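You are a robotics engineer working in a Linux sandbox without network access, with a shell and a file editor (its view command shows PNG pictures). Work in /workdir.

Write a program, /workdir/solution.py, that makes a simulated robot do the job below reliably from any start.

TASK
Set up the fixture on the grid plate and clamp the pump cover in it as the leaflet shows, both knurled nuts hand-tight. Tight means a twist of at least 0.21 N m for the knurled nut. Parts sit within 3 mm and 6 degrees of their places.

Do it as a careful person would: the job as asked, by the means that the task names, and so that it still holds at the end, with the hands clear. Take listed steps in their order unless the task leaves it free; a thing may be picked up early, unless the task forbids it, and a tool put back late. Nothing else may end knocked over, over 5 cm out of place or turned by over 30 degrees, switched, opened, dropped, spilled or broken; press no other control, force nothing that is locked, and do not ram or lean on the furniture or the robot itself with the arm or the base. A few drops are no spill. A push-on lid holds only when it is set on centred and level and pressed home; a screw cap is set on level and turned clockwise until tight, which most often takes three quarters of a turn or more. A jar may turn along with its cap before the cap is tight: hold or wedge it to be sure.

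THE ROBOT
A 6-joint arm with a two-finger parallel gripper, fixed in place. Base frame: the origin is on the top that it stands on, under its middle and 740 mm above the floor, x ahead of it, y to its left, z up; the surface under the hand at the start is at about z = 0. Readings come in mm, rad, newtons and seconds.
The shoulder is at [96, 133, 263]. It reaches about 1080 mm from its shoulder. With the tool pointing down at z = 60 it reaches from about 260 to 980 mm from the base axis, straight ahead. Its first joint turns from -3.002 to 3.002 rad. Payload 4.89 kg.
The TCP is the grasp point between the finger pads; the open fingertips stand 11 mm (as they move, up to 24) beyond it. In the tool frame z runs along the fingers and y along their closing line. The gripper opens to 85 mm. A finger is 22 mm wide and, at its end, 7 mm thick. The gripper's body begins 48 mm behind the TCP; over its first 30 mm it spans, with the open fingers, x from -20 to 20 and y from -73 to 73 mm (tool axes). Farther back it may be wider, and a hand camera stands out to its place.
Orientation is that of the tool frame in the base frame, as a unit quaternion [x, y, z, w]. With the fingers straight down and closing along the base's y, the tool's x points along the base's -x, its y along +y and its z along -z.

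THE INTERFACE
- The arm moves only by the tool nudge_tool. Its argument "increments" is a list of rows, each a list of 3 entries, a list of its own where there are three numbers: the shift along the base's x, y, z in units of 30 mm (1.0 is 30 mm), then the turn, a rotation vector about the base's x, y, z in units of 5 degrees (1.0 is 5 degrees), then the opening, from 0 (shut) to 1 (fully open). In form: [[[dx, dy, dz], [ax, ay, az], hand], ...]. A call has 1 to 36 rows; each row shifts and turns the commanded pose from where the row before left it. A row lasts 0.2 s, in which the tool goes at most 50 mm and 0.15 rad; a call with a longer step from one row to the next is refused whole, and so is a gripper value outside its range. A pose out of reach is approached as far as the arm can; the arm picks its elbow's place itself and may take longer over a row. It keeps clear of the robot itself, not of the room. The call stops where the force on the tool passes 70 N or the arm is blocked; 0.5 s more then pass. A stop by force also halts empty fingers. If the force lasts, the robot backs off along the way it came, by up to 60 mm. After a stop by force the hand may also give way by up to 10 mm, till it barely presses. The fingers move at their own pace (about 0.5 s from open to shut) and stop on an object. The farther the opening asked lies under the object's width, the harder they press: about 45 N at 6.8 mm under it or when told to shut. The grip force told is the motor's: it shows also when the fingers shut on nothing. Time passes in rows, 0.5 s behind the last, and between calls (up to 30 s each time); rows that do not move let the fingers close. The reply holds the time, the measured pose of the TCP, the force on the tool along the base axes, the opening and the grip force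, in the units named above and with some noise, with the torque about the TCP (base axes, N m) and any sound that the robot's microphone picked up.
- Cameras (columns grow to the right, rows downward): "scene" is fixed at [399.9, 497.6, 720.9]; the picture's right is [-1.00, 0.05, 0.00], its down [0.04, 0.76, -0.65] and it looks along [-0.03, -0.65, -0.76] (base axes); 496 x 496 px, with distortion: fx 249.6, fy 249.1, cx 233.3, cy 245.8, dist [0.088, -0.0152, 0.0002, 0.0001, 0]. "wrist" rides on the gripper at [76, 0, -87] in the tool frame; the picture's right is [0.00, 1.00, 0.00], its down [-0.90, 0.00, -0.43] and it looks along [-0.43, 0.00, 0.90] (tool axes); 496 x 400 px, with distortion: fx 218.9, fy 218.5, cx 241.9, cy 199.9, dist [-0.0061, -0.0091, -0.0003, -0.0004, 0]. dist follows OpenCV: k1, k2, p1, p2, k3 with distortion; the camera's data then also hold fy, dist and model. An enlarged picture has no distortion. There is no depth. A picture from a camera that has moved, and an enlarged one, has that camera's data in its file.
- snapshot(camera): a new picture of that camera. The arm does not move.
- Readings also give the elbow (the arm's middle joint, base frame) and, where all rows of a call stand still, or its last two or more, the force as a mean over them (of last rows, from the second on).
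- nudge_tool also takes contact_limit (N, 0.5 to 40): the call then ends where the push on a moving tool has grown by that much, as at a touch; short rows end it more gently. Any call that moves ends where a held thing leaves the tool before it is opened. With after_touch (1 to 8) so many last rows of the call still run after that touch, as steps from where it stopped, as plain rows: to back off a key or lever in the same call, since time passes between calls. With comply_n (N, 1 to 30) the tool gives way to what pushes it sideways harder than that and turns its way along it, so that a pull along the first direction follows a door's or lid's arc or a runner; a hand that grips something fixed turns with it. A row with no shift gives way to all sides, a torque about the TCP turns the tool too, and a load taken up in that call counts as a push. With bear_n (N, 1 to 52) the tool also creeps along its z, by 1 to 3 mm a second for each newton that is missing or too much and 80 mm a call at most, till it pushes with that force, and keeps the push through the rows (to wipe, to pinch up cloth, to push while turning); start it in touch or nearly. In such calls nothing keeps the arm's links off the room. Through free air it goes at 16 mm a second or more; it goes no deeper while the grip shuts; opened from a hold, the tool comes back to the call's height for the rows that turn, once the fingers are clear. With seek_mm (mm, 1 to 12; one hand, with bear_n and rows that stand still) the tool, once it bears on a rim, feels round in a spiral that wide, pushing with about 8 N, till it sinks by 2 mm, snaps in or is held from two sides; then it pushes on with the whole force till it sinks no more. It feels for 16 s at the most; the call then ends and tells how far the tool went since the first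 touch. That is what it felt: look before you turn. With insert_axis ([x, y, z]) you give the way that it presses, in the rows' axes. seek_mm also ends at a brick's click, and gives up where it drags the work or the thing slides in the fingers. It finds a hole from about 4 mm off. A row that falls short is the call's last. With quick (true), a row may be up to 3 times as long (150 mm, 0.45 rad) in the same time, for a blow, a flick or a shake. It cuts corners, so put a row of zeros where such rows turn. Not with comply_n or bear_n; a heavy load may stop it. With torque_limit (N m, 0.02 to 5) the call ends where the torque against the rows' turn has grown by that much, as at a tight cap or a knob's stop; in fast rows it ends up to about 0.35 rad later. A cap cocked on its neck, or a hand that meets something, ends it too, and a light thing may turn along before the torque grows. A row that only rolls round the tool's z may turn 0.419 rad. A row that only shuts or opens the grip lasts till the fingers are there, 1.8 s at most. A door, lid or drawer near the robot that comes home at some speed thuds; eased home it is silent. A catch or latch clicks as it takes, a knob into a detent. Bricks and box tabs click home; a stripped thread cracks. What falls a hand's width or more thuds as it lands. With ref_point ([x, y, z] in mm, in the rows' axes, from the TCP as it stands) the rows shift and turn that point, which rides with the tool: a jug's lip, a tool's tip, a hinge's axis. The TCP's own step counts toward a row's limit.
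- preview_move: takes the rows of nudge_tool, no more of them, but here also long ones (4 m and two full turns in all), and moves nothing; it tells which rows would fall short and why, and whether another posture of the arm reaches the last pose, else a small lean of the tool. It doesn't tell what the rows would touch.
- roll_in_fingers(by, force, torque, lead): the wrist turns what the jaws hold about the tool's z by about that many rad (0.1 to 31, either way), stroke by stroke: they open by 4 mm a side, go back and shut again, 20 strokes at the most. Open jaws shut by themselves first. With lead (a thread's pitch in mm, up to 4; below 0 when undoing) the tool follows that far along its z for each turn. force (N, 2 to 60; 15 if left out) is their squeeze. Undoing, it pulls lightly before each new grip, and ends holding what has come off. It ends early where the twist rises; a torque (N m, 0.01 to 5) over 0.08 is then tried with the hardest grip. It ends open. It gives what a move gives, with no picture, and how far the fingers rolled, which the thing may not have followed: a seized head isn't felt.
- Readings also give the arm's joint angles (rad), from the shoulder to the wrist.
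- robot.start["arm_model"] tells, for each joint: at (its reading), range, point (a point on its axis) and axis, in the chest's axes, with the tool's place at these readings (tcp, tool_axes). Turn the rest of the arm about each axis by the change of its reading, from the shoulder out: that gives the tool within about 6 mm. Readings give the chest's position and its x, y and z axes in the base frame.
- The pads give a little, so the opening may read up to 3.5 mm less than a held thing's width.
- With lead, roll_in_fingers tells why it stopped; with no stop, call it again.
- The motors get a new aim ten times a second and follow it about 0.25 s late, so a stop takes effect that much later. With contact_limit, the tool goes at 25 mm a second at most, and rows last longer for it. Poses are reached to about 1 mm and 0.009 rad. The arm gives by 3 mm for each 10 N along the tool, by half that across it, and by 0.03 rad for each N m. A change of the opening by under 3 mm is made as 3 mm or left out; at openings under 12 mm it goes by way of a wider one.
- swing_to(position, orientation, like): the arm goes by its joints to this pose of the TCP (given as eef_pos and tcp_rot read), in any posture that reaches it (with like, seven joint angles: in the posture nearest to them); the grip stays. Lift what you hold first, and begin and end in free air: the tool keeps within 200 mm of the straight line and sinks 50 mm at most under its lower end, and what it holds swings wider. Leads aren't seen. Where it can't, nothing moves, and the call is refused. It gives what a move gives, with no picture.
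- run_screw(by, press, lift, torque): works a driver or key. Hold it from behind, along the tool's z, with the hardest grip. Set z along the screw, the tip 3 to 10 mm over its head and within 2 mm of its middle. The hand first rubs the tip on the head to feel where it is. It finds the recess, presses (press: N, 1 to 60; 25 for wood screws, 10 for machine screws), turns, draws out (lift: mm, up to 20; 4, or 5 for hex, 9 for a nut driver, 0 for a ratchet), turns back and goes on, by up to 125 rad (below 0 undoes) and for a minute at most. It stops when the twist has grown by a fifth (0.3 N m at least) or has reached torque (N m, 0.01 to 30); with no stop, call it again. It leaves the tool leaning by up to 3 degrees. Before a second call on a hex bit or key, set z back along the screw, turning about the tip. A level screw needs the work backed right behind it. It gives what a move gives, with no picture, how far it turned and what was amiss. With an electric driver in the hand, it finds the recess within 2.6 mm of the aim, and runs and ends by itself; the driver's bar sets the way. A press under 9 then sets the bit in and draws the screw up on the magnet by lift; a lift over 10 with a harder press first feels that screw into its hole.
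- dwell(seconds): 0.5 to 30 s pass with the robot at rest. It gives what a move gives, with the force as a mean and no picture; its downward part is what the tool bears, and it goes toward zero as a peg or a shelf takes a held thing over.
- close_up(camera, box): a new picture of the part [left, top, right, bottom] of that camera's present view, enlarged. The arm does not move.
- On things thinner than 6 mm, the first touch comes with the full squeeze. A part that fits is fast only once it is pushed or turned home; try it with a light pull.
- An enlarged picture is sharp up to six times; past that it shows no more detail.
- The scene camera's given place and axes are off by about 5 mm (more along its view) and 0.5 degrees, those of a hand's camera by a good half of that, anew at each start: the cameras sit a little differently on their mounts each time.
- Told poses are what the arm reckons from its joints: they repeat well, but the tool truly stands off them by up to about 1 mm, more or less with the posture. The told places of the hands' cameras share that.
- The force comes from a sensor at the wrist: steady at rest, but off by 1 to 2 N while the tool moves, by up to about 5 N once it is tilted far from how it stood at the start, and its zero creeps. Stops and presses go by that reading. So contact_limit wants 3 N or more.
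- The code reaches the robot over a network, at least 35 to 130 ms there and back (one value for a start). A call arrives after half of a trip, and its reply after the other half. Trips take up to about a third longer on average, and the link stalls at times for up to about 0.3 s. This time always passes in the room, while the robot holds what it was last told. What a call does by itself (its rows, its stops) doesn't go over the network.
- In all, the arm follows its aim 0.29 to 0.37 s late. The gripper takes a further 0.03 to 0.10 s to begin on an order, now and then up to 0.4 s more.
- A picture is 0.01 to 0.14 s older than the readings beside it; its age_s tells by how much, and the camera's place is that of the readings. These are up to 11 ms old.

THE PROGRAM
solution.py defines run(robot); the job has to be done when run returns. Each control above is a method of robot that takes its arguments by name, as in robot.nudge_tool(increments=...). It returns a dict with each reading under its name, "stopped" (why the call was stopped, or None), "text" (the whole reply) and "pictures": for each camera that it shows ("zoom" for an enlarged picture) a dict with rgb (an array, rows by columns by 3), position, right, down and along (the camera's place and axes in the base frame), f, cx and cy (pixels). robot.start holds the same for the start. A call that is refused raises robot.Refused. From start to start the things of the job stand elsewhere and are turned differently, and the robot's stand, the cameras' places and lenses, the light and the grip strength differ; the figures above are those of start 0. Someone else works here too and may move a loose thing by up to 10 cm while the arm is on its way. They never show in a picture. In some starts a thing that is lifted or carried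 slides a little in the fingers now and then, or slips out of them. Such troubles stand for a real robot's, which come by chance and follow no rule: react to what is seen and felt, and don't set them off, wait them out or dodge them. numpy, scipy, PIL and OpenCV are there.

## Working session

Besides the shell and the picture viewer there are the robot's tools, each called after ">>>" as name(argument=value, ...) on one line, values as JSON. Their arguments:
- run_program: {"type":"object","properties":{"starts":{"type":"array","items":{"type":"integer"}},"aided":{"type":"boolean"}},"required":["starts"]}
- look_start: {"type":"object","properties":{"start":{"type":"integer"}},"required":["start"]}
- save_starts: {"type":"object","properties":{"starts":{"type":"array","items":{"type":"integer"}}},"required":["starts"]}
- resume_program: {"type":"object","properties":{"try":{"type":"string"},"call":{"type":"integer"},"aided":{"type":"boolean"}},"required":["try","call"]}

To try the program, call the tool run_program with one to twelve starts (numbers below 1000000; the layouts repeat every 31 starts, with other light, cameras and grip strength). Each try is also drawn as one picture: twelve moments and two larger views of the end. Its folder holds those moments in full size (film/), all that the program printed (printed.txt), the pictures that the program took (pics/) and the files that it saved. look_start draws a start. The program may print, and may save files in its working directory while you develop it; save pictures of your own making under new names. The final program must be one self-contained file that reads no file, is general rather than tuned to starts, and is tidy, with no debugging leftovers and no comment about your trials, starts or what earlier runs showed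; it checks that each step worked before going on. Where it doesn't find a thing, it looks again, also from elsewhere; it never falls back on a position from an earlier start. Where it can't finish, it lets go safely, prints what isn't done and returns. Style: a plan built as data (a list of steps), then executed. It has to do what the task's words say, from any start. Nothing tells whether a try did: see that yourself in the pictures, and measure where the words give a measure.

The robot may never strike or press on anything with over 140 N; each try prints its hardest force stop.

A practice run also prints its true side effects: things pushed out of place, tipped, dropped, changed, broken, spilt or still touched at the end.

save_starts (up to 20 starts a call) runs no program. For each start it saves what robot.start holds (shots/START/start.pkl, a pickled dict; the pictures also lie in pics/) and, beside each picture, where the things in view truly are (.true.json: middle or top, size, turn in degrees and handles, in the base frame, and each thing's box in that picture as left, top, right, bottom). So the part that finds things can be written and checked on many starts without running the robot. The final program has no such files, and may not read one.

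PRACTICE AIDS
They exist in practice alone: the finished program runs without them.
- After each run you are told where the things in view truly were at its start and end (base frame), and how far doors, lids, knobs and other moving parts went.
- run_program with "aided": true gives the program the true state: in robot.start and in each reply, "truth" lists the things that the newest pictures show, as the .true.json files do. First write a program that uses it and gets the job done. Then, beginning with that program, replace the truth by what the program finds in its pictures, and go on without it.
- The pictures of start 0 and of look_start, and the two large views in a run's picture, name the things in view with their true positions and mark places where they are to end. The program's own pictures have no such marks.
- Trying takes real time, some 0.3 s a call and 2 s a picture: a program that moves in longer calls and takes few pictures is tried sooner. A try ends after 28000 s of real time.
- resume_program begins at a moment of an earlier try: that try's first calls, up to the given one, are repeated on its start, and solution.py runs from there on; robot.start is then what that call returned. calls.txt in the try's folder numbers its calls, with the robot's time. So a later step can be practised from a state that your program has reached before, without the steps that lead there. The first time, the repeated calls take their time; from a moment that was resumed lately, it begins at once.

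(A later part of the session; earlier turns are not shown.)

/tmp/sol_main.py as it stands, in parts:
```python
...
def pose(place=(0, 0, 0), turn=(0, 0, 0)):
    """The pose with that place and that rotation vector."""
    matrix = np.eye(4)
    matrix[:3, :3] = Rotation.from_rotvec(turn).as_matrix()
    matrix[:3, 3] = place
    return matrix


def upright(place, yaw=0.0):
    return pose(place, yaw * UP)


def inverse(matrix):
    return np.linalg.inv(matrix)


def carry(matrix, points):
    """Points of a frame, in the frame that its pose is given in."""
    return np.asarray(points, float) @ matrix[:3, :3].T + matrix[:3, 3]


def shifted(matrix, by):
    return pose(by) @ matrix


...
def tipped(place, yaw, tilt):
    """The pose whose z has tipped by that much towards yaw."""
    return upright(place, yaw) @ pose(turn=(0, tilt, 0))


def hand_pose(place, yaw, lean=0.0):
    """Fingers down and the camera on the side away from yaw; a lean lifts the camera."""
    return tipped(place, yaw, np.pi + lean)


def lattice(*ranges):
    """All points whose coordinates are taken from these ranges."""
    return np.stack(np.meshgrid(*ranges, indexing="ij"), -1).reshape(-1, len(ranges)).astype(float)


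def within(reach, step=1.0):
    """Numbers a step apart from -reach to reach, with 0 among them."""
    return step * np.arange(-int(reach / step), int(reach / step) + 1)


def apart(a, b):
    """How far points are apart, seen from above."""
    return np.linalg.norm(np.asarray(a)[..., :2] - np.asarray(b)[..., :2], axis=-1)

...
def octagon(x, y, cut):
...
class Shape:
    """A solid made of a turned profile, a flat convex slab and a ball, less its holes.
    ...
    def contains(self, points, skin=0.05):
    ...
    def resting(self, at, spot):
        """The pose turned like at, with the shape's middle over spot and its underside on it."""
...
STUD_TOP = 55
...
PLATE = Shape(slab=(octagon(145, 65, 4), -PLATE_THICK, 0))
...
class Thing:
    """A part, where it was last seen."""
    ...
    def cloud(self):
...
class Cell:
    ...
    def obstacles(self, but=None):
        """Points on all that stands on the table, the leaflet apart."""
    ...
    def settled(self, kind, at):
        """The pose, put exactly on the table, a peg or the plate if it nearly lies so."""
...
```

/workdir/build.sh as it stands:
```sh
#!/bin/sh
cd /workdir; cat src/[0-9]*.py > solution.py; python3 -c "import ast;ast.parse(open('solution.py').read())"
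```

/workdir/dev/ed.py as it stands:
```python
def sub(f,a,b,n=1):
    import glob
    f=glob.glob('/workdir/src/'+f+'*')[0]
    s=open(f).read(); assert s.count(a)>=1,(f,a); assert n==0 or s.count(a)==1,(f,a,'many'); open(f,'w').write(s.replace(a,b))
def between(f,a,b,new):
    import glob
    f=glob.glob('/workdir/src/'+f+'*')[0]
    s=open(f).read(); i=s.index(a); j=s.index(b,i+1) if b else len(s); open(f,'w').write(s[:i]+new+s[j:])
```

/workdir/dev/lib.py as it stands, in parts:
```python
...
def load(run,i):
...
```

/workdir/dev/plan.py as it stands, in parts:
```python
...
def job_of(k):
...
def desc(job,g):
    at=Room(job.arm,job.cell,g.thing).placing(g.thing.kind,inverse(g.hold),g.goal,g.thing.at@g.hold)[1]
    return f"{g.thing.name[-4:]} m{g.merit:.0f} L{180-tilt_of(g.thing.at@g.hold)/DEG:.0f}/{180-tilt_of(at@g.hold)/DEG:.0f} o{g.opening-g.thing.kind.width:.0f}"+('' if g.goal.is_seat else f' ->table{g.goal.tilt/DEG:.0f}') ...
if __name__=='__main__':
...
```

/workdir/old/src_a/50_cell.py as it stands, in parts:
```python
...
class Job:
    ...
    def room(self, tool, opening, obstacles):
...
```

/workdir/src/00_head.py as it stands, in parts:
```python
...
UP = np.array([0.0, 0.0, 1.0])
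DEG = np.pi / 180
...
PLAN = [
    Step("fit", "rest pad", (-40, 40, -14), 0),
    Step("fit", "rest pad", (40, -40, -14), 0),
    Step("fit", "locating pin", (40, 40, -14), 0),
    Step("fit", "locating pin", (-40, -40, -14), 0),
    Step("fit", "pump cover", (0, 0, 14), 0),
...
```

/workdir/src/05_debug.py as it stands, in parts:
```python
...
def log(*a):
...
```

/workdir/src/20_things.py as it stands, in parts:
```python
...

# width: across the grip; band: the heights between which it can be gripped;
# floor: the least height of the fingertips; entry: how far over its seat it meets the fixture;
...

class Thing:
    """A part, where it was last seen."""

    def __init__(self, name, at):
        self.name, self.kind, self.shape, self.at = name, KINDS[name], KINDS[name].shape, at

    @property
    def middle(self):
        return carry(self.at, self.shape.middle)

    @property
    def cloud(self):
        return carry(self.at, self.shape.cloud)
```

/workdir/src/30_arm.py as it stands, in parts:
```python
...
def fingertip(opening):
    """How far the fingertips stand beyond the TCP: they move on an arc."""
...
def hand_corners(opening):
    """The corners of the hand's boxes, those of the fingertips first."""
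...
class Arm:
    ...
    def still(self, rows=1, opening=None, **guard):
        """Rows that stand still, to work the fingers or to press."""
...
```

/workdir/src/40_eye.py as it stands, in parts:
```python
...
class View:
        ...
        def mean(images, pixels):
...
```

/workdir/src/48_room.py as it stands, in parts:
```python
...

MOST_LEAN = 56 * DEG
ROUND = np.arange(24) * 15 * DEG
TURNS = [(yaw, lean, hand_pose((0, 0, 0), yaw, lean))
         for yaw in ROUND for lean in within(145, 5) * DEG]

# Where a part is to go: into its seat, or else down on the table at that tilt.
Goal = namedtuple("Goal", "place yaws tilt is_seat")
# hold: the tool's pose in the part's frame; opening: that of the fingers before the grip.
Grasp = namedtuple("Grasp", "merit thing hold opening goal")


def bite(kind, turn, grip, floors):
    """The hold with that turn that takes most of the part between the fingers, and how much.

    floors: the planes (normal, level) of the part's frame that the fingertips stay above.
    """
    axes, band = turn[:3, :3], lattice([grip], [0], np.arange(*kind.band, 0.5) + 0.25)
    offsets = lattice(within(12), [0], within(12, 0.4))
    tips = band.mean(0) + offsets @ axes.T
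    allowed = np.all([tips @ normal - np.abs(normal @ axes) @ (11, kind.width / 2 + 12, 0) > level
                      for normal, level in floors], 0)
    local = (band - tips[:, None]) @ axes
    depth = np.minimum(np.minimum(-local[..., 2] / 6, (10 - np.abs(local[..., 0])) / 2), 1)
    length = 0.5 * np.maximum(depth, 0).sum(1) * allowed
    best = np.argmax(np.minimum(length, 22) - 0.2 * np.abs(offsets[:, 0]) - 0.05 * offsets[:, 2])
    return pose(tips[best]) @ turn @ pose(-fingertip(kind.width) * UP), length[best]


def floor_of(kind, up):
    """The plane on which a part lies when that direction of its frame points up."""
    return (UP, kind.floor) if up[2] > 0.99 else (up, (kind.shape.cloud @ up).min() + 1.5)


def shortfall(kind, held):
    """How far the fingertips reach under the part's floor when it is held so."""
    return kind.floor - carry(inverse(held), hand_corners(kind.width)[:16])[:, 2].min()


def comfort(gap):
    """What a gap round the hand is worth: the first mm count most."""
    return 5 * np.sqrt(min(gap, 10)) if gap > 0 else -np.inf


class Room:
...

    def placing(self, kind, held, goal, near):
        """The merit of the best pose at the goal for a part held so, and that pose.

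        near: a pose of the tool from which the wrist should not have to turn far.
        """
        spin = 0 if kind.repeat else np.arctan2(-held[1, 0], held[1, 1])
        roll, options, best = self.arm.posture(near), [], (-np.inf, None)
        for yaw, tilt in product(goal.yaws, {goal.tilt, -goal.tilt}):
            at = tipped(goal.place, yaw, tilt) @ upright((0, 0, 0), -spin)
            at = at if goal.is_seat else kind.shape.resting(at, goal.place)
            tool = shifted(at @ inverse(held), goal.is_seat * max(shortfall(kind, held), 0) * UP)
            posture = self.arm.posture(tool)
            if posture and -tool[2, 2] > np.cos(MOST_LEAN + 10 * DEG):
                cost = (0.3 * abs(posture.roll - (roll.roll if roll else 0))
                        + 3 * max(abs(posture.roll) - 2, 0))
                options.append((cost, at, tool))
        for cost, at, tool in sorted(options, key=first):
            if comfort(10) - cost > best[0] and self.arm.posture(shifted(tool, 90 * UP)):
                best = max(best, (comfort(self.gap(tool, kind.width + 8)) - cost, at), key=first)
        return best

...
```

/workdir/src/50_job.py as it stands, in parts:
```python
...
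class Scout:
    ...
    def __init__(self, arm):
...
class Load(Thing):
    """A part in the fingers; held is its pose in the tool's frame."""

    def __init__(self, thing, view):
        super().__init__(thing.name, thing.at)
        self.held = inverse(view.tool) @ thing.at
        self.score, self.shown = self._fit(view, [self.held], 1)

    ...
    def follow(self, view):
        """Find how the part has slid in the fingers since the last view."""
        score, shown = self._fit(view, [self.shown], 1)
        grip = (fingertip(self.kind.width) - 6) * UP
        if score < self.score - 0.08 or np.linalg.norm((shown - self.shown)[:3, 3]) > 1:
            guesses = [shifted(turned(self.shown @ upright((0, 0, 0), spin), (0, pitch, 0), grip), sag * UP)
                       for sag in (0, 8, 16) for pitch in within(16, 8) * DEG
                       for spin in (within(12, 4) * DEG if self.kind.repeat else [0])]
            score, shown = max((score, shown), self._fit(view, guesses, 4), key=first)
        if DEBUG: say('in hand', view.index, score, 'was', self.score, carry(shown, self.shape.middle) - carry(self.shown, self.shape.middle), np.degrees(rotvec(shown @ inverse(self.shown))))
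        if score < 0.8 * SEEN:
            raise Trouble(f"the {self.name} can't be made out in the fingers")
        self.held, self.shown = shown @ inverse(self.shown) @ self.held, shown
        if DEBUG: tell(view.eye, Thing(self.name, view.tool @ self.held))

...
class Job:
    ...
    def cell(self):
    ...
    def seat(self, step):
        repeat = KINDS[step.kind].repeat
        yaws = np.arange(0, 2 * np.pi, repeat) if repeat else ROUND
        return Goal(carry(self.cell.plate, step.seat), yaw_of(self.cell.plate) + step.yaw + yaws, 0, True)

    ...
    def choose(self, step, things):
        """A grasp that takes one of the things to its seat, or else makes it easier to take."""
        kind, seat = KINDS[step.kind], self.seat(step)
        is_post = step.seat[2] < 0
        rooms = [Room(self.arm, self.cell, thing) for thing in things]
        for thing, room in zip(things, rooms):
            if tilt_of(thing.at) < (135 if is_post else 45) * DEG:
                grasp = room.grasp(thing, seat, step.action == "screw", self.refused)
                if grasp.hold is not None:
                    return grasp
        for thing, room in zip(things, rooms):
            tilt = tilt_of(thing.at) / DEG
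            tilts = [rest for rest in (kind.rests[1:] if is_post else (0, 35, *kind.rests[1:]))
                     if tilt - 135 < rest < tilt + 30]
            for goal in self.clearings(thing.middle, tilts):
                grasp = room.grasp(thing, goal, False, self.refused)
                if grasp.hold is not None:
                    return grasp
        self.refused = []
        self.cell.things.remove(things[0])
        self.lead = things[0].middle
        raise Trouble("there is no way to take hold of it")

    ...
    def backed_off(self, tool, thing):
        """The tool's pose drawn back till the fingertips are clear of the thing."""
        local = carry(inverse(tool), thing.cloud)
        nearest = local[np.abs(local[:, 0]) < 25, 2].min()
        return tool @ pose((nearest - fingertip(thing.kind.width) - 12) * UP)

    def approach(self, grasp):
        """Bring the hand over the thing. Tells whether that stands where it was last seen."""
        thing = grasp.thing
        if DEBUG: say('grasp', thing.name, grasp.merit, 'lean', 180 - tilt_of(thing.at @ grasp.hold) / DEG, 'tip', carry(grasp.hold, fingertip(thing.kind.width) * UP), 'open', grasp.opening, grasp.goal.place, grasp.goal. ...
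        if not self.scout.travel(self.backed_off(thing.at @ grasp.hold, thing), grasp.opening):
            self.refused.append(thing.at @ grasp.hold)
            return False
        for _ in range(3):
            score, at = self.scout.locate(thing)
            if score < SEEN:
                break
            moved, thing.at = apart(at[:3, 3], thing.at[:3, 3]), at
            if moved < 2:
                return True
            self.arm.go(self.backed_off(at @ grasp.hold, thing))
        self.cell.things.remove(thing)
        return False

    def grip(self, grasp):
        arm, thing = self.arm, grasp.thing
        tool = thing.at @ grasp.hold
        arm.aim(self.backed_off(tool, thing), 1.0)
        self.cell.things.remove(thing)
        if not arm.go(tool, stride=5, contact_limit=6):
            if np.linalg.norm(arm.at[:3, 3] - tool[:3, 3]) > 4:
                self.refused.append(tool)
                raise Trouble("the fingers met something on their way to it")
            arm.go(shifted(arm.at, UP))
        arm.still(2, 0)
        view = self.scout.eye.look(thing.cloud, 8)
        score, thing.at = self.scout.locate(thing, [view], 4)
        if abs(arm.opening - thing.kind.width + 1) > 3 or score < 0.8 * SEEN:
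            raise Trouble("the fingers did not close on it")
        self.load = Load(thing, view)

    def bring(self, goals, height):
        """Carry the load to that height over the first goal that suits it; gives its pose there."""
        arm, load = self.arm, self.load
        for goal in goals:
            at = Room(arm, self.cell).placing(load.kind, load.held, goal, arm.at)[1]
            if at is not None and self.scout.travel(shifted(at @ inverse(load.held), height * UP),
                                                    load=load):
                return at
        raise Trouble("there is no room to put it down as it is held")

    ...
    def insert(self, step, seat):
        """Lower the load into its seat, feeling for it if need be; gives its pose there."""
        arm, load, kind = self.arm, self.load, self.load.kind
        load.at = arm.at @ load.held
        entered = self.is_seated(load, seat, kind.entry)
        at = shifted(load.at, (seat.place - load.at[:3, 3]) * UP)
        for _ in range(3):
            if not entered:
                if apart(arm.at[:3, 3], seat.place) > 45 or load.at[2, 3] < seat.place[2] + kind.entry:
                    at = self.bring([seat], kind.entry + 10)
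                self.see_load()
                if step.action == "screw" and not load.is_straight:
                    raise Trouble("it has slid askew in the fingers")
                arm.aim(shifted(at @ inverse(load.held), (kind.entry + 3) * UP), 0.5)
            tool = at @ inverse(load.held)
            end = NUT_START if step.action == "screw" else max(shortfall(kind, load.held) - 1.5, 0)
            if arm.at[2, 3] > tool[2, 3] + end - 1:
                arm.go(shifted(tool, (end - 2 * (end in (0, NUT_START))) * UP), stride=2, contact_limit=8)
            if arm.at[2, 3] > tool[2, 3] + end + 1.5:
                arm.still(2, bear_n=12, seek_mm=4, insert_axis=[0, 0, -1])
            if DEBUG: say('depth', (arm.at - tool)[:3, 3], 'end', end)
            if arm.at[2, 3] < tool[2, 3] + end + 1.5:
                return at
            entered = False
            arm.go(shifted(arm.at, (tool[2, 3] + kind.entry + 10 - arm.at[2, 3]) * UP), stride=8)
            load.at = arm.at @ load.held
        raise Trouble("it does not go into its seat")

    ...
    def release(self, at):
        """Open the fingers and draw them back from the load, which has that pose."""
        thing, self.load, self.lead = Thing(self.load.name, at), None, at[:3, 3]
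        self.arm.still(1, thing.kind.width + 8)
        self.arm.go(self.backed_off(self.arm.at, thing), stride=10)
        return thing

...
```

```bash
cd /workdir; cat > dev/plan2.py <<'E'
__name__='x'
exec(open('/workdir/dev/plan.py').read())
rng=np.random.default_rng(int(sys.argv[1]))
for k in map(int,sys.argv[2:]):
    job=job_of(k); cell=job.cell
    for step in PLAN:
        seat=job.seat(step); things=sorted((t for t in cell.things if t.name==step.kind and t not in job.done.values()),key=lambda t:apart(t.middle,seat.place))
        th=things[0]; home=th.middle; out=[]; t0=time.time()
        for tilt in th.kind.rests[1:]:
          for rep in range(3):
            for _ in range(100):
                spot=home+(seat.place-home)*rng.random()+rng.normal(0,30,3); spot[2]=cell.table
                onp=PLATE.contains(carry(inverse(cell.plate),spot+5*UP),8)
                if onp: spot[2]+=22
                th.at=th.shape.resting(tipped(spot,rng.random()*6.28,tilt*DEG),spot)
                ob=cell.obstacles(th); ob=ob[ob[:,2]>spot[2]+1]
                if KDTree(ob[:,:2]).query(th.cloud[:,:2])[0].min()>3: break
            s=f'{tilt}{"P" if onp else "T"}:'
            for hop in range(4):
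                try: g=job.choose(step,[th])
                except Trouble: s+='FAIL'; cell.things.append(th); break
                d,at=desc(job,g); s+=d.split()[2]+('S' if g.goal.is_seat else f't{g.goal.tilt/DEG:.0f},'); th.at=cell.settled(th.kind,at)
                if g.goal.is_seat: break
            out.append(s)
        th.at=upright(seat.place,seat.yaws[0]); job.done[step]=th
        if out: print(k,step.kind,f'{time.time()-t0:.0f}s',' | '.join(out))
E
python3 dev/plan2.py 1 1 > /tmp/a & python3 dev/plan2.py 2 4; wait; cat /tmp/a
```

```text
4 rest pad 7s 90T:L0/0t90,L50/40S | 90P:L0/0t90,L50/40S | 90T:FAIL | 180P:L55/35t90,L50/40S | 180P:L55/35t90,L50/40S | 180P:L40/50t90,L50/40S
4 rest pad 6s 90P:L35/55S | 90T:L40/50S | 90T:L5/5t90,L50/40S | 180P:L40/50t90,L50/40S | 180T:L40/50t90,L45/45S | 180T:L40/50t90,L50/40S
4 locating pin 2s 90T:L0/0t90,L40/50S | 90T:L15/0t90,L40/50S | 90T:L0/0t90,L40/50S
4 locating pin 3s 90T:L50/40S | 90T:FAIL | 90P:L0/0t90,L50/40S
4 heel post 1s 90T:L40/50S | 90T:L0/0t90,L40/50S | 90T:L35/55S
4 heel post 3s 90T:FAIL | 90T:L5/5t90,L45/45S | 90T:L40/50S
4 thick washer 6s 90T:L20/35t35,L35/0S | 90P:FAIL | 90T:FAIL
4 thick washer 4s 90T:L5/50t35,L35/0S | 90T:FAIL | 90T:L25/30t35,L35/0S
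4 knurled nut 36s 90P:FAIL | 90T:FAIL | 90T:L21/40t35,L35/0S | 180T:FAIL | 180T:FAIL | 180P:L55/35t90,L40/50t0,L0/0S
4 knurled nut 13s 90T:L40/50t0,L0/0S | 90T:L29/30t35,L35/0S | 90P:FAIL | 180T:L50/40t90,L40/50t0,L0/0S | 180T:L50/40t90,L40/50t0,L0/0S | 180T:L50/40t90,L40/50t0,L0/0S
4 datum ball 1s 93T:L15/2t93,L53/40S | 93P:L53/40S | 93T:L2/2t93,L53/40S
1 rest pad 10s 90P:L15/0t90,L45/45S | 90P:L16/5t90,L45/45S | 90P:L0/0t90,L50/40S | 180P:L55/35t90,L50/40S | 180T:L35/35t180,L40/50t90,L50/40S | 180P:L55/35t90,L50/40S
1 rest pad 9s 90T:L15/0t90,L50/40S | 90T:FAIL | 90T:L45/45S | 180T:L40/50t90,L50/40S | 180T:L40/50t90,L50/40S | 180T:L40/50t90,L50/40S
1 locating pin 3s 90T:FAIL | 90T:L35/55S | 90T:L0/0t90,L40/50S
1 locating pin 3s 90T:FAIL | 90P:L45/45S | 90T:FAIL
1 heel post 2s 90P:L15/0t90,L40/50S | 90P:L0/0t90,L40/50S | 90P:L35/55S
1 heel post 1s 90T:L40/50S | 90T:L40/50S | 90T:L35/55S
1 thick washer 5s 90P:FAIL | 90T:L0/0t90,L15/40t35,L35/0S | 90P:L16/50t35,L35/0S
1 thick washer 5s 90T:L10/45t35,L35/0S | 90T:L30/25t35,L35/0S | 90T:FAIL
1 knurled nut 10s 90P:L18/45t35,L35/0S | 90T:L45/45t0,L0/0S | 90P:L21/40t35,L35/0S | 180T:L50/40t90,L40/50t0,L0/0S | 180T:L50/40t90,L40/50t0,L0/0S | 180T:L50/40t90,L40/50t0,L0/0S
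1 knurled nut 12s 90P:FAIL | 90T:L25/35t35,L35/0S | 90T:L40/50t0,L0/0S | 180T:L50/40t90,L40/50t0,L0/0S | 180T:L50/40t90,L40/50t0,L0/0S | 180T:L50/40t90,L40/50t0,L0/0S
1 datum ball 1s 93T:L15/2t93,L53/40S | 93T:L53/40S | 93T:L53/40S
```

```bash
cd /workdir; grep -n "\.width\|\.band\|\.grips\|TURNS\|ROUND" src/*.py | cut -c1-150; python3 - <<'E'
exec(open('dev/ed.py').read())
between('20','# width: across the grip','class Thing','''ROUND = np.arange(24) * 15 * DEG
LEANS = within(145, 5) * DEG

# A way to pinch a part, in its frame: the width there, the points midway between the
# fingers' contacts, and the turns that the tool may have.
Grip = namedtuple("Grip", "width contact turns")


def across(width, low, high, x=0, yaws=ROUND):
    """A grip on the sides, between two heights."""
    return Grip(width, lattice([x], [0], np.arange(low, high, 0.5) + 0.25),
                [hand_pose((0, 0, 0), yaw, lean) for yaw in yaws for lean in LEANS])


def endwise(length):
    """A grip on the two ends of a round part that has fallen over."""
    return Grip(length, lattice(within(2, 0.5), [0], [length / 2]),
                [upright((0, 0, 0), yaw) @ pose(turn=(side * np.pi / 2, 0, 0))
                 for yaw in ROUND for side in (1, -1)])


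# floor: the least height of the fingertips when it stands; entry: how far over its seat it
# meets the fixture; rests: the tilts at which it can lie, in degrees; repeat: the turn after
# which it looks the same (0 for round parts); spare: grips that only serve to move it.
Kind = namedtuple("Kind", "shape colour floor entry rests repeat grips spare")

KINDS = {
    "rest pad": Kind(
        Shape([(4.5, 0), (5.5, 1.2), (5.5, 14), (10, 14), (10, 27), (9, 28)]),
        "grey", floor=16.5, entry=14, rests=(0, 90, 180), repeat=0,
        grips=[across(20, 14, 27)], spare=[across(11, 1, 13), endwise(28)]),
    "locating pin": Kind(
        Shape([(4.7, 0), (5.9, 1.5), (5.9, 14), (10, 14), (10, 28), (5, 28), (5, 37), (3.3, 40)]),
        "brass", floor=16.5, entry=14, rests=(0, 90), repeat=0,
        grips=[across(20, 14, 28)], spare=[across(11.8, 1, 13), across(10, 29, 37), endwise(40)]),
    "heel post": Kind(
        Shape([(4.5, 0), (5.4, 1.2), (5.4, 14), (10, 14), (10, 42), (4, 42), (4, 48), (2.3, 51)]),
        "red", floor=17, entry=14, rests=(0, 90), repeat=0,
        grips=[across(20, 14, 42)], spare=[across(10.8, 1, 13), endwise(51)]),
    "datum ball": Kind(
        Shape([(4.9, 0), (5.9, 1.2), (5.9, 14), (9, 14), (9, 24), (3.9, 24), (3.9, 35)],
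              ball=(8, 42)),
        "grey", floor=16, entry=14, rests=(0, 93), repeat=0,
        grips=[across(18, 14, 24)], spare=[across(11.8, 1, 13), across(16, 40, 44), endwise(50)]),
    "pump cover": Kind(
        Shape([(21, 14), (21, 33), (20, 34)], (octagon(55, 55, 8), 0, 14),
              [(40, 40, 5.3, 14), (-40, -40, 5.3, 14), (40, -40, 3.2, 14), (-40, 40, 3.2, 14),
               (0, 0, 11, 34)]),
        "grey", floor=16.5, entry=12, rests=(0,), repeat=np.pi,
        grips=[across(42, 14, 33)], spare=[]),
    "clamp strap": Kind(
        Shape(slab=([(-46, -12), (32, -12), (46, -6), (46, 6), (32, 12), (-46, 12)], 0, 12),
              holes=[(6, 0, 4.7, 12), (-34, 0, 4.7, 12)]),
        "blue", floor=2.5, entry=STUD_TOP - 28, rests=(0,), repeat=2 * np.pi,
        grips=[across(24, 0, 12, x, (0, np.pi)) for x in (0, -16, 16, -32)], spare=[]),
    "thick washer": Kind(
        Shape([(11, 0), (11, 5.4), (10.4, 6)], holes=[(0, 0, 4.25, 6)], chamfer=0.6),
        "grey", floor=0.8, entry=STUD_TOP - 40, rests=(0, 90), repeat=0,
        grips=[across(22, 0, 6)], spare=[endwise(6)]),
    "knurled nut": Kind(
        Shape([(10, 0), (10, 4), (15.7, 4), (15.7, 17.2), (15.1, 18)], holes=[(0, 0, 4.1, 18)],
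              chamfer=0.3),
        "grey", floor=4.5, entry=STUD_TOP - 46, rests=(0, 90, 180), repeat=0,
        grips=[across(31.5, 4, 17.5)], spare=[endwise(18)]),
}


''')
between('48','MOST_LEAN = 56','def comfort','''MOST_LEAN = 56 * DEG

# Where a part is to go: into its seat, or else down on the table at that tilt.
Goal = namedtuple("Goal", "place yaws tilt is_seat")
# hold: the tool's pose in the part's frame; the fingers close from opening to width.
Grasp = namedtuple("Grasp", "merit thing hold opening width goal")


def bite(shape, grip, turn, floors):
    """The hold with that turn that takes most of the part between the fingers, and how much.

    floors: the planes (normal, level) of the part's frame that the fingertips stay above.
    """
    axes, offsets = turn[:3, :3], lattice(within(12), [0], within(12, 0.4))
    tips = grip.contact.mean(0) + offsets @ axes.T
    allowed = np.all([tips @ normal - np.abs(normal @ axes) @ (11, grip.width / 2 + 12, 0) > level
                      for normal, level in floors], 0)
    wider = shape.cloud[np.abs((shape.cloud - tips[0]) @ axes[:, 1]) > grip.width / 2 + 0.7]
    local = (wider - tips[:, None]) @ axes
    allowed &= ~((np.abs(local[..., 0]) < 12.5) & (local[..., 2] < 1.5)).any(1)
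    local = (grip.contact - tips[:, None]) @ axes
    depth = np.minimum(-local[..., 2] / 6, (10 - np.abs(local[..., 0])) / 2)
    length = 0.5 * np.clip(depth, 0, 1).sum(1) * allowed
    best = np.argmax(np.minimum(length, 22) - 0.1 * np.abs(offsets[:, 0]) - 0.05 * offsets[:, 2]
                     - 9 * ~allowed)
    return pose(tips[best]) @ turn @ pose(-fingertip(grip.width) * UP), length[best]


def floor_of(kind, up):
    """The plane on which a part lies when that direction of its frame points up."""
    return (UP, kind.floor) if up[2] > 0.99 else (up, (kind.shape.cloud @ up).min() + 1.5)


def laid(hold, tilt):
    """A round part's turn that has that tilt, and the hand that holds it as high as can be."""
    x, y, _ = hold[:3, 2] + 0.01 * hold[:3, 0]
    return tipped((0, 0, 0), 0, tilt) @ upright((0, 0, 0), -np.arctan2(y, x) * bool(tilt))


def shortfall(kind, hold, width):
    """How far the fingertips reach under the part's floor."""
    return kind.floor - carry(hold, hand_corners(width)[:16])[:, 2].min()


''')
between('48','    def placing(self',None,'''    def placing(self, kind, hold, width, goal, near):
        """The merit of the best pose at the goal for a part held so, and that pose.

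        near: a pose of the tool from which the wrist should not have to turn far.
        """
        roll, options, best = self.arm.posture(near), [], (-np.inf, None)
        above = goal.is_seat * max(shortfall(kind, hold, width), 0) * UP
        for yaw in goal.yaws:
            at = upright(goal.place, yaw) @ laid(hold, goal.tilt)
            at = at if goal.is_seat else kind.shape.resting(at, goal.place)
            tool = shifted(at @ hold, above)
            posture = self.arm.posture(tool)
            if posture and -tool[2, 2] > np.cos(MOST_LEAN + 10 * DEG):
                cost = (0.3 * abs(posture.roll - (roll.roll if roll else 0))
                        + 3 * max(abs(posture.roll) - 2, 0))
                options.append((cost, at, tool))
        for cost, at, tool in sorted(options, key=first):
            if comfort(10) - cost > best[0] and self.arm.posture(shifted(tool, 90 * UP)):
                best = max(best, (comfort(self.gap(tool, width + 8)) - cost, at), key=first)
        return best

    def grasp(self, thing, grips, goal, straight, refused):
        """The best grasp that takes the thing to the goal, if any; straight: along its axis."""
        kind, up = thing.kind, thing.at[2, :3]
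        options, best = [], (-np.inf, None)
        for rank, grip in enumerate(grips):
            for turn in grip.turns:
                if -up @ turn[:3, 2] > np.cos(MOST_LEAN) and not (straight and turn[2, 2] > -0.999):
                    up_at_goal = laid(turn, goal.tilt)[2, :3]
                    leans = np.arccos(np.clip(-turn[:3, 2] @ np.c_[up, up_at_goal], -1, 1))
                    if leans.max() < MOST_LEAN:
                        options.append(((14 * leans + 8 * leans ** 2).sum() + rank, grip, turn,
                                        up_at_goal))
        for cost, grip, turn, up_at_goal in sorted(options, key=first):
            if 2 * comfort(10) + min(0.35 * len(grip.contact), 8) - cost < best[0] + 1:
                continue
            floors = [floor_of(kind, up), floor_of(kind, up_at_goal)]
            if goal.is_seat and up[2] < 0.7:
                floors[1] = (UP, kind.floor - 6)
            hold, length = bite(kind.shape, grip, turn, floors)
            tool = thing.at @ hold
            if (length < 1.5 or not self.arm.posture(shifted(tool, 90 * UP))
                    or any(np.abs(tool - other)[:3].dot((10, 10, 10, 0.2)).max() < 4
                           for other in refused)):
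                continue
            gap = self.gap(tool, grip.width + 6)
            merit = comfort(gap) + min(length, 8) - cost
            if merit + comfort(10) > best[0]:
                merit += self.placing(kind, hold, grip.width, goal, tool)[0]
                merit -= 0.4 * abs(self.arm.posture(tool).roll)
                opening = grip.width + np.clip(gap + 4, 6, 14)
                best = max(best, (merit, Grasp(merit, thing, hold, opening, grip.width, goal)),
                           key=first)
        return best[1]


''')
s=open('src/50_job.py').read()
for a,b in [
('''    def __init__(self, thing, view):
        super().__init__(thing.name, thing.at)
''','''    def __init__(self, thing, width, view):
        super().__init__(thing.name, thing.at)
        self.width = width
'''),
('fingertip(self.kind.width)','fingertip(self.width)'),
('''                grasp = room.grasp(thing, seat, step.action == "screw", self.refused)
                if grasp.hold is not None:
''','''                if grasp := room.grasp(thing, kind.grips, seat, step.action == "screw", self.refused):
'''),
('(0, 35, *kind.rests[1:])','(0, 55, *kind.rests[1:])'),
('''                grasp = room.grasp(thing, goal, False, self.refused)
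                if grasp.hold is not None:
''','''                grips = kind.grips + (kind.spare if 45 < tilt < 135 else [])
                if grasp := room.grasp(thing, grips, goal, False, self.refused):
'''),
('fingertip(thing.kind.width) - 12','fingertip(0) - 12'),
('fingertip(thing.kind.width) * UP','fingertip(grasp.width) * UP'),
('arm.opening - thing.kind.width + 1','arm.opening - grasp.width + 1'),
('Load(thing, view)','Load(thing, grasp.width, view)'),
('placing(load.kind, load.held, goal, arm.at)','placing(load.kind, inverse(load.held), load.width, goal, arm.at)'),
('shortfall(kind, load.held)','shortfall(kind, inverse(load.held), load.width)'),
('''        thing, self.load, self.lead = Thing(self.load.name, at), None, at[:3, 3]
        self.arm.still(1, thing.kind.width + 8)
''','''        thing, opening = Thing(self.load.name, at), self.load.width + 8
        self.load, self.lead = None, at[:3, 3]
        self.arm.still(1, opening)
'''),
('''        repeat = KINDS[step.kind].repeat
''','''        repeat = KINDS[step.kind].repeat
'''),
]:
    assert a in s,a; s=s.replace(a,b)
open('src/50_job.py','w').write(s)
s=open('dev/plan.py').read().replace('inverse(g.hold),g.goal','g.hold,g.width,g.goal').replace('g.thing.kind.width','g.width').replace('L{180','w{g.width:.0f}L{180'); open('dev/plan.py','w').write(s)
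s=open('dev/plan2.py').read().replace("th.at=cell.settled(th.kind,at)","th.at=cell.settled(th.kind,at if abs(g.goal.tilt/DEG-55)>1 else upright(g.goal.place))"); open('dev/plan2.py','w').write(s)
E
python3 dev/plan2.py 1 1 > /tmp/a & python3 dev/plan2.py 2 4; wait; cat /tmp/a
```

```text
src/48_room.py:4:ROUND = np.arange(24) * 15 * DEG
src/48_room.py:5:TURNS = [(yaw, lean, hand_pose((0, 0, 0), yaw, lean))
src/48_room.py:6:         for yaw in ROUND for lean in within(145, 5) * DEG]
src/48_room.py:19:    axes, band = turn[:3, :3], lattice([grip], [0], np.arange(*kind.band, 0.5) + 0.25)
src/48_room.py:22:    allowed = np.all([tips @ normal - np.abs(normal @ axes) @ (11, kind.width / 2 + 12, 0) > level
src/48_room.py:28:    return pose(tips[best]) @ turn @ pose(-fingertip(kind.width) * UP), length[best]
src/48_room.py:38:    return kind.floor - carry(inverse(held), hand_corners(kind.width)[:16])[:, 2].min()
src/48_room.py:113:                best = max(best, (comfort(self.gap(tool, kind.width + 8)) - cost, at), key=first)
src/48_room.py:120:        for (yaw, lean, turn), tilt, grip in product(TURNS, {goal.tilt, -goal.tilt}, kind.grips):
src/48_room.py:122:            square = len(kind.grips) == 1 or abs(np.sin(yaw)) < 0.01
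src/48_room.py:127:            if 2 * comfort(10) + min(np.ptp(kind.band), 8) - cost < best.merit + 1:
src/48_room.py:137:            gap = self.gap(tool, kind.width + 6)
src/48_room.py:142:                opening = kind.width + np.clip(gap + 4, 6, 14)
src/50_job.py:233:        grip = (fingertip(self.kind.width) - 6) * UP
src/50_job.py:314:        yaws = np.arange(0, 2 * np.pi, repeat) if repeat else ROUND
src/50_job.py:329:            yield Goal(spot, across.ravel() if 45 < tilt < 135 else ROUND, tilt * DEG, False)
src/50_job.py:360:        return tool @ pose((nearest - fingertip(thing.kind.width) - 12) * UP)
src/50_job.py:365:        if DEBUG: say('grasp', thing.name, grasp.merit, 'lean', 180 - tilt_of(thing.at @ grasp.hold) / DEG, 'tip', carry(grasp.hold,
src/50_job.py:393:        if abs(arm.opening - thing.kind.width + 1) > 3 or score < 0.8 * SEEN:
src/50_job.py:463:        self.arm.still(1, thing.kind.width + 8)
4 rest pad 8s 90T:w20L0/0t90,w20L50/40S | 90P:w20L0/0t90,w20L50/40S | 90T:FAIL | 180P:w20L55/35t90,w20L50/40S | 180P:w20L55/35t90,w20L50/40S | 180P:w20L40/50t90,w20L50/40S
4 rest pad 5s 90P:w20L35/55S | 90T:w20L40/50S | 90T:w28L0/1t90,w20L50/40S | 180P:w20L40/50t90,w20L50/40S | 180T:w20L40/50t90,w20L45/45S | 180T:w20L40/50t90,w20L50/40S
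4 locating pin 2s 90T:w20L0/0t90,w20L40/50S | 90T:w20L15/0t90,w20L40/50S | 90T:w20L0/0t90,w20L40/50S
4 locating pin 2s 90T:w20L50/40S | 90T:w10L0/0t90,w20L45/45S | 90P:w20L0/0t90,w20L50/40S
4 heel post 1s 90T:w20L40/50S | 90T:w20L0/0t90,w20L40/50S | 90T:w20L35/55S
4 heel post 1s 90T:w11L0/0t90,w20L45/45S | 90T:w11L0/0t90,w20L45/45S | 90T:w20L40/50S
4 thick washer 5s 90T:w22L20/15t55,w22L0/0S | 90P:FAIL | 90T:w22L18/45t55,w22L0/0S
4 thick washer 5s 90T:w22L25/10t55,w22L0/0S | 90T:FAIL | 90T:w22L25/10t55,w22L0/0S
4 knurled nut 29s 90P:FAIL | 90T:w18L0/35t55,w32L0/0S | 90T:w32L21/20t55,w32L0/0S | 180T:FAIL | 180T:FAIL | 180P:w32L55/35t90,w32L40/50t0,w32L0/0S
4 knurled nut 10s 90T:w32L40/50t0,w32L0/0S | 90T:w32L25/15t55,w32L0/0S | 90P:FAIL | 180T:w32L50/40t90,w32L40/50t0,w32L0/0S | 180T:w32L50/40t90,w32L40/50t0,w32L0/0S | 180T:w32L50/40t90,w32L40/50t0,w32L0/0S
4 datum ball 1s 93T:w50L3/3t93,w18L53/40S | 93P:w18L53/40S | 93T:w18L2/2t93,w18L53/40S
1 rest pad 10s 90P:w28L0/1t90,w20L50/40S | 90P:w28L0/1t90,w20L50/40S | 90P:w20L0/0t90,w20L50/40S | 180P:w20L55/35t90,w20L50/40S | 180T:w20L35/35t180,w20L40/50t90,w20L50/40S | 180P:w20L55/35t90,w20L50/40S
1 rest pad 8s 90T:w11L0/0t90,w20L50/40S | 90T:w28L0/1t90,w20L50/40S | 90T:w20L45/45S | 180T:w20L40/50t90,w20L50/40S | 180T:w20L40/50t90,w20L50/40S | 180T:w20L40/50t90,w20L50/40S
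1 locating pin 3s 90T:w40L0/1t90,w20L40/50S | 90T:w20L35/55S | 90T:w12L0/0t90,w20L40/50S
1 locating pin 2s 90T:w40L0/1t90,w20L35/55S | 90P:w20L45/45S | 90T:w10L0/0t90,w20L50/40S
1 heel post 2s 90P:w20L15/0t90,w20L40/50S | 90P:w20L0/0t90,w20L40/50S | 90P:w20L35/55S
1 heel post 1s 90T:w20L40/50S | 90T:w20L40/50S | 90T:w20L0/0t90,w20L45/45S
1 thick washer 3s 90P:w6L15/1t90,w22L20/15t55,w22L0/0S | 90T:w22L25/15t55,w22L0/0S | 90P:w22L0/35t55,w22L0/0S
1 thick washer 6s 90T:w22L25/10t55,w22L0/0S | 90T:w22L25/10t55,w22L0/0S | 90T:FAIL
1 knurled nut 8s 90P:w32L0/35t55,w32L0/0S | 90T:w32L45/45t0,w32L0/0S | 90P:w32L16/30t55,w32L0/0S | 180T:w32L50/40t90,w32L40/50t0,w32L0/0S | 180T:w32L50/40t90,w32L40/50t0,w32L0/0S | 180T:w32L50/40t90,w32L40/50t0,w32L0/0S
1 knurled nut 8s 90P:w18L30/35t55,w32L0/0S | 90T:w32L0/35t55,w32L0/0S | 90T:w32L40/50t0,w32L0/0S | 180T:w32L50/40t90,w32L40/50t0,w32L0/0S | 180T:w32L50/40t90,w32L40/50t0,w32L0/0S | 180T:w32L50/40t90,w32L40/50t0,w32L0/0S
1 datum ball 1s 93T:w12L2/2t93,w18L53/40S | 93T:w18L53/40S | 93T:w18L53/40S
```

```bash
cd /workdir; sh build.sh; python3 dev/plan.py 1; cat > dev/sum.py <<'E'
import sys,glob,re
for d in sorted(glob.glob(f'/workdir/runs/{sys.argv[1]}*')):
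    L=open(d+'/log.txt').read().split('\n'); out=[]
    for i,l in enumerate(L):
        if l.startswith('====='): out.append('|'+l.split(' (')[0].split()[-1]+'@'+l.split()[-1].split('.')[0])
        elif l.startswith('TROUBLE'): out.append(f'[L{i+1} '+l[8:60].replace('stopped in ','')+']')
        elif 'seek_mm' in l: out.append('seek')
        elif l.startswith('  inspect') and out: out.append('insp')
    print(d.split('/')[-1],' '.join(out))
E
```

```text
1 14 9s  pad m39 w20L0/0 o14 |  pad m39 w20L0/0 o14 |  pin m39 w20L0/0 o14 |  pin m39 w20L0/0 o14 | over m31 w42L15/15 o14 | post m27 w20L10/10 o8 | post m39 w20L0/0 o14 | trap m36 w24L0/0 o14 | trap m37 w24L0/0 o14 | sher m34 w22L0/0 o14 | sher m34 w22L0/0 o14 |  nut m39 w32L0/0 o14 |  nut m39 w32L0/0 o14 | ball m32 w18L5/5 o14
```

>>> run_program(starts=[1,0,2,4], aided=true)

```text
start 1: the program ran to its end; ended at 2840 s after 2458 calls; force stops 0; side effects: none; picture: runs/014_start1/film.png
truly, at the start (base frame, mm): rest pad middle [552.0, -580.0, 14.0], turned -74.0 degrees; rest pad middle [269.0, -590.0, 14.0], turned -72.0 degrees; locating pin middle [507.0, -615.0, 20.0], turned -93.0 degrees; locating pin middle [384.0, -837.0, 20.0], turned 143.0 degrees; heel post middle [530.0, -744.0, 26.0], turned -99.0 degrees; heel post middle [427.0, -388.0, 26.0], turned -10.0 degrees; datum ball middle [617.0, -525.0, 25.0], turned 42.0 degrees; pump cover middle [285.0, -129.0, 17.0], turned 97.0 degrees; clamp strap middle [635.0, -355.0, 6.0], turned -23.0 degrees; thick washer middle [480.0, -535.0, 17.0], turned 90.0 degrees; clamp strap middle [518.0, -111.0, 6.0], turned -2.0 degrees; thick washer middle [480.0, -485.0, 17.0], turned 90.0 degrees; knurled nut middle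 [480.0, -414.0, 9.0], turned 9.0 degrees; knurled nut middle [471.0, -284.0, 9.0], turned 42.0 degrees; leaflet middle [95.0, -442.0, 133.0], turned 77.0 degrees
truly, at the end (base frame, mm): rest pad middle [390.0, -360.0, 22.0], turned 27.0 degrees; locating pin middle [310.0, -360.0, 28.0], turned -94.0 degrees; locating pin middle [390.0, -440.0, 28.0], turned 160.0 degrees; heel post middle [350.0, -280.0, 34.0], turned -53.0 degrees; heel post middle [350.0, -520.0, 34.0], turned -63.0 degrees; datum ball middle [608.0, -532.0, 25.0], turned 43.0 degrees; pump cover middle [351.0, -400.0, 53.0], turned 90.0 degrees; clamp strap middle [351.0, -487.0, 56.0], turned -90.0 degrees; clamp strap middle [350.0, -315.0, 56.0], turned 90.0 degrees; knurled nut middle [350.0, -480.0, 77.0], turned -7.0 degrees; knurled nut middle [350.0, -320.0, 77.0], turned 33.0 degrees; leaflet middle [95.0, -442.0, 133.0], turned 77.0 degrees
rest pad: it was not found
datum ball: the fingers did not close on it
datum ball: the fingers did not close on it
datum ball: the fingers did not close on it
datum ball: the fingers did not close on it
datum ball: the fingers did not close on it
datum ball: the fingers did not close on it
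datum ball: the fingers did not close on it
datum ball: the fingers did not close on it
datum ball: the fingers did not close on it
datum ball: the fingers did not close on it
datum ball: the fingers did not close on it
datum ball: the fingers did not close on it
datum ball: the fingers did not close on it
datum ball: the fingers did not close on it
datum ball: the fingers did not close on it
datum ball: the fingers did not close on it
datum ball: the fingers did not close on it
datum ball: the fingers did not close on it
datum ball: the fingers did not close on it
Not done: fit the datum ball at (120, -40)

start 0: the program ran to its end; ended at 948 s after 539 calls; force stops 0; side effects: none; picture: runs/014_start0/film.png
truly, at the start (base frame, mm): rest pad middle [605.0, -327.0, 14.0], turned 53.0 degrees; rest pad middle [527.0, -219.0, 14.0], turned 16.0 degrees; locating pin middle [468.0, -199.0, 20.0], turned 53.0 degrees; locating pin middle [781.0, 5.0, 20.0], turned 83.0 degrees; heel post middle [635.0, -241.0, 26.0], turned -96.0 degrees; heel post middle [648.0, 26.0, 26.0], turned 81.0 degrees; datum ball middle [693.0, 152.0, 25.0], turned 22.0 degrees; pump cover middle [323.0, 68.0, 17.0], turned -100.0 degrees; clamp strap middle [609.0, 223.0, 6.0], turned -21.0 degrees; thick washer middle [753.0, -74.0, 17.0], turned 135.0 degrees; clamp strap middle [441.0, 151.0, 6.0], turned 111.0 degrees; thick washer middle [718.0, -39.0, 17.0], turned 135.0 degrees; knurled nut middle [758.0, -134.0, 9.0], turned 139.0 degrees; knurled nut middle [500.0, -143.0, 9.0], turned 46.0 degrees
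truly, at the end (base frame, mm): rest pad middle [566.0, -14.0, 22.0], turned -162.0 degrees; locating pin middle [509.0, -71.0, 28.0], turned 95.0 degrees; locating pin middle [622.0, -71.0, 28.0], turned 80.0 degrees; heel post middle [650.0, -156.0, 34.0], turned -73.0 degrees; heel post middle [481.0, 14.0, 34.0], turned 134.0 degrees; datum ball middle [509.0, 42.0, 33.0], turned 70.0 degrees; pump cover middle [565.0, -70.0, 53.0], turned -45.0 degrees; clamp strap middle [506.0, -10.0, 56.0], turned 135.0 degrees; clamp strap middle [627.0, -132.0, 56.0], turned -45.0 degrees; thick washer middle [622.0, -127.0, 65.0], turned 123.0 degrees; knurled nut middle [509.0, -14.0, 77.0], turned 161.0 degrees; knurled nut middle [622.0, -127.0, 77.0], turned 39.0 degrees; leaflet middle [374.0, -304.0, 133.0], turned 140.0 degrees
clamp strap: stopped in row 6: the held thing left the tool; the commanded pose is now the measured one
knurled nut: it has slid askew in the fingers
datum ball: the fingers did not close on it
datum ball: the fingers did not close on it
datum ball: the fingers did not close on it
The fixture is set up and the cover is clamped.

start 2: the program crashed; ended at 86 s after 81 calls; force stops 0; side effects: none; picture: runs/014_start2/film.png
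truly, at the start (base frame, mm): rest pad middle [782.0, -282.0, 14.0], turned 7.0 degrees; rest pad middle [688.0, -433.0, 14.0], turned 131.0 degrees; locating pin middle [1001.0, -308.0, 20.0], turned 135.0 degrees; locating pin middle [883.0, -453.0, 20.0], turned -163.0 degrees; heel post middle [557.0, -353.0, 26.0], turned 123.0 degrees; heel post middle [671.0, -543.0, 26.0], turned 145.0 degrees; datum ball middle [678.0, -488.0, 25.0], turned 110.0 degrees; pump cover middle [252.0, -67.0, 17.0], turned 130.0 degrees; clamp strap middle [741.0, -52.0, 6.0], turned -87.0 degrees; thick washer middle [788.0, -180.0, 17.0], turned 135.0 degrees; clamp strap middle [568.0, 47.0, 6.0], turned 42.0 degrees; knurled nut middle [413.0, -131.0, 9.0], turned -147.0 degrees; knurled nut middle [519.0, -274.0, 9.0], turned 79.0 degrees; leaflet middle [389.0, -412.0, 133.0], turned 136.0 degrees
truly, at the end (base frame, mm): rest pad middle [782.0, -282.0, 14.0], turned 7.0 degrees; heel post middle [557.0, -353.0, 26.0], turned 123.0 degrees; heel post middle [671.0, -543.0, 26.0], turned 145.0 degrees; datum ball middle [678.0, -488.0, 25.0], turned 110.0 degrees; pump cover middle [252.0, -67.0, 17.0], turned 130.0 degrees; clamp strap middle [741.0, -52.0, 6.0], turned -87.0 degrees; thick washer middle [788.0, -180.0, 17.0], turned 135.0 degrees; clamp strap middle [568.0, 47.0, 6.0], turned 42.0 degrees; thick washer middle [753.0, -145.0, 17.0], turned 135.0 degrees; knurled nut middle [413.0, -131.0, 9.0], turned -147.0 degrees; knurled nut middle [519.0, -274.0, 9.0], turned 79.0 degrees; leaflet middle [389.0, -412.0, 133.0], turned 136.0 degrees
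Traceback (most recent call last):
  File "solution.py", line 1720, in run
    job.work()
    ~~~~~~~~^^
  File "solution.py", line 1475, in work
    self.scout.explore()
    ~~~~~~~~~~~~~~~~~~^^
  File "solution.py", line 1284, in explore
    self.identify(self.views, fallen=False)
    ~~~~~~~~~~~~~^^^^^^^^^^^^^^^^^^^^^^^^^^
  File "solution.py", line 1373, in identify
    if DEBUG: say('sighting', thing.name, score, thing.middle, tilt_of(thing.at) / DEG, 'doubtful' * doubtful)
                                                                                        ~~~~~~~~~~~^~~~~~~~~~
TypeError: can't multiply sequence by non-int of type 'numpy.bool'

start 4: the program crashed; ended at 91 s after 81 calls; force stops 0; side effects: none; picture: runs/014_start4/film.png
truly, at the start (base frame, mm): rest pad middle [577.0, -218.0, 14.0], turned 76.0 degrees; rest pad middle [849.0, -173.0, 14.0], turned -56.0 degrees; locating pin middle [631.0, -320.0, 20.0], turned 73.0 degrees; locating pin middle [958.0, -142.0, 20.0], turned -101.0 degrees; heel post middle [957.0, -332.0, 26.0], turned -111.0 degrees; heel post middle [565.0, -442.0, 26.0], turned -78.0 degrees; datum ball middle [875.0, -135.0, 25.0], turned -59.0 degrees; pump cover middle [303.0, 105.0, 17.0], turned -124.0 degrees; clamp strap middle [538.0, 149.0, 6.0], turned -21.0 degrees; thick washer middle [790.0, -110.0, 17.0], turned 129.0 degrees; clamp strap middle [670.0, -13.0, 6.0], turned 159.0 degrees; thick washer middle [753.0, -74.0, 17.0], turned 135.0 degrees; knurled nut middle [724.0, 61.0, 9.0], turned -157.0 degrees; knurled nut middle [499.0, -183.0, 9.0], turned 81.0 degrees; leaflet middle [334.0, -245.0, 133.0], turned 134.0 degrees
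truly, at the end (base frame, mm): rest pad middle [577.0, -218.0, 14.0], turned 76.0 degrees; rest pad middle [849.0, -173.0, 14.0], turned -56.0 degrees; locating pin middle [631.0, -320.0, 20.0], turned 73.0 degrees; locating pin middle [958.0, -142.0, 20.0], turned -101.0 degrees; heel post middle [957.0, -332.0, 26.0], turned -111.0 degrees; heel post middle [565.0, -442.0, 26.0], turned -78.0 degrees; datum ball middle [875.0, -135.0, 25.0], turned -59.0 degrees; pump cover middle [303.0, 105.0, 17.0], turned -124.0 degrees; clamp strap middle [538.0, 149.0, 6.0], turned -21.0 degrees; thick washer middle [790.0, -110.0, 17.0], turned 129.0 degrees; clamp strap middle [670.0, -13.0, 6.0], turned 159.0 degrees; thick washer middle [753.0, -74.0, 17.0], turned 135.0 degrees; knurled nut middle [724.0, 61.0, 9.0], turned -157.0 degrees; knurled nut middle [499.0, -183.0, 9.0], turned 81.0 degrees; leaflet middle [334.0, -245.0, 133.0], turned 134.0 degrees
Traceback (most recent call last):
  File "solution.py", line 1720, in run
    job.work()
    ~~~~~~~~^^
  File "solution.py", line 1475, in work
    self.scout.explore()
    ~~~~~~~~~~~~~~~~~~^^
  File "solution.py", line 1284, in explore
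    self.identify(self.views, fallen=False)
    ~~~~~~~~~~~~~^^^^^^^^^^^^^^^^^^^^^^^^^^
  File "solution.py", line 1373, in identify
    if DEBUG: say('sighting', thing.name, score, thing.middle, tilt_of(thing.at) / DEG, 'doubtful' * doubtful)
                                                                                        ~~~~~~~~~~~^~~~~~~~~~
TypeError: can't multiply sequence by non-int of type 'numpy.bool'
```

```bash
cd /workdir; python3 dev/sum.py 014
```

```text
014_start0 |pad@99 |pad@121 |pad@127 insp |pad@162 |pin@189 |pin@211 |cover@236 |post@262 |post@285 |strap@305 [L295 row 6: the held thing left the tool; the ] |strap@325 insp |strap@365 |washer@395 |washer@415 |nut@435 |nut@614 [L459 it has slid askew in the fingers] |nut@643 |ball@827 [L517 the fingers did not close on it] |ball@846 insp [L545 the fingers did not close on it] |ball@876 insp [L573 the fingers did not close on it] |ball@906 insp
014_start1 |pad@91 |pad@97 insp |pad@132 |pad@138 insp insp insp insp insp insp insp insp insp insp insp insp insp insp insp insp insp insp |pad@355 insp insp insp insp insp insp insp insp insp insp insp insp insp insp insp |pad@513 insp insp insp insp insp insp insp insp insp insp insp insp insp insp insp insp insp insp |pad@720 insp insp insp insp insp insp insp insp insp insp insp insp insp insp insp |pad@877 insp |pad@895 insp insp insp insp insp insp insp insp insp insp insp insp insp insp insp |pad@1056 insp insp insp insp insp insp insp insp insp insp insp insp insp insp insp |pad@1212 insp insp insp insp insp insp insp insp insp insp insp insp insp insp insp insp insp insp insp insp insp insp [L773 it was not found] |pad@1456 insp |pad@1473 insp insp insp insp insp insp insp insp insp insp insp insp insp insp insp |pad@1633 insp |pad@1668 |pin@1692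 |pin@1715 |cover@1741 |post@1768 |post@1789 |strap@1815 |strap@1840 |washer@1864 |washer@1883 seek |nut@1910 |nut@2096 |ball@2278 [L1221 the fingers did not close on it] |ball@2298 insp [L1250 the fingers did not close on it] |ball@2330 insp [L1278 the fingers did not close on it] |ball@2360 insp [L1306 the fingers did not close on it] |ball@2390 insp [L1334 the fingers did not close on it] |ball@2420 insp [L1362 the fingers did not close on it] |ball@2449 insp [L1390 the fingers did not close on it] |ball@2479 insp [L1418 the fingers did not close on it] |ball@2509 insp [L1446 the fingers did not close on it] |ball@2539 insp [L1474 the fingers did not close on it] |ball@2568 insp [L1502 the fingers did not close on it] |ball@2597 insp [L1530 the fingers did not close on it] |ball@2627 insp [L1558 the fingers did not close on it] |ball@2657 insp [L1586 the fingers did not close on it] |ball@2687 insp [L1614 the fingers did not close on it] |ball@2717 insp [L1642 the fingers did not close on it] |ball@2747 insp [L1670 the fingers did not close on it] |ball@2777 insp [L1699 the fingers did not close on it] |ball@2808 insp [L1728 the fingers did not close on it]
014_start2 
014_start4 
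```

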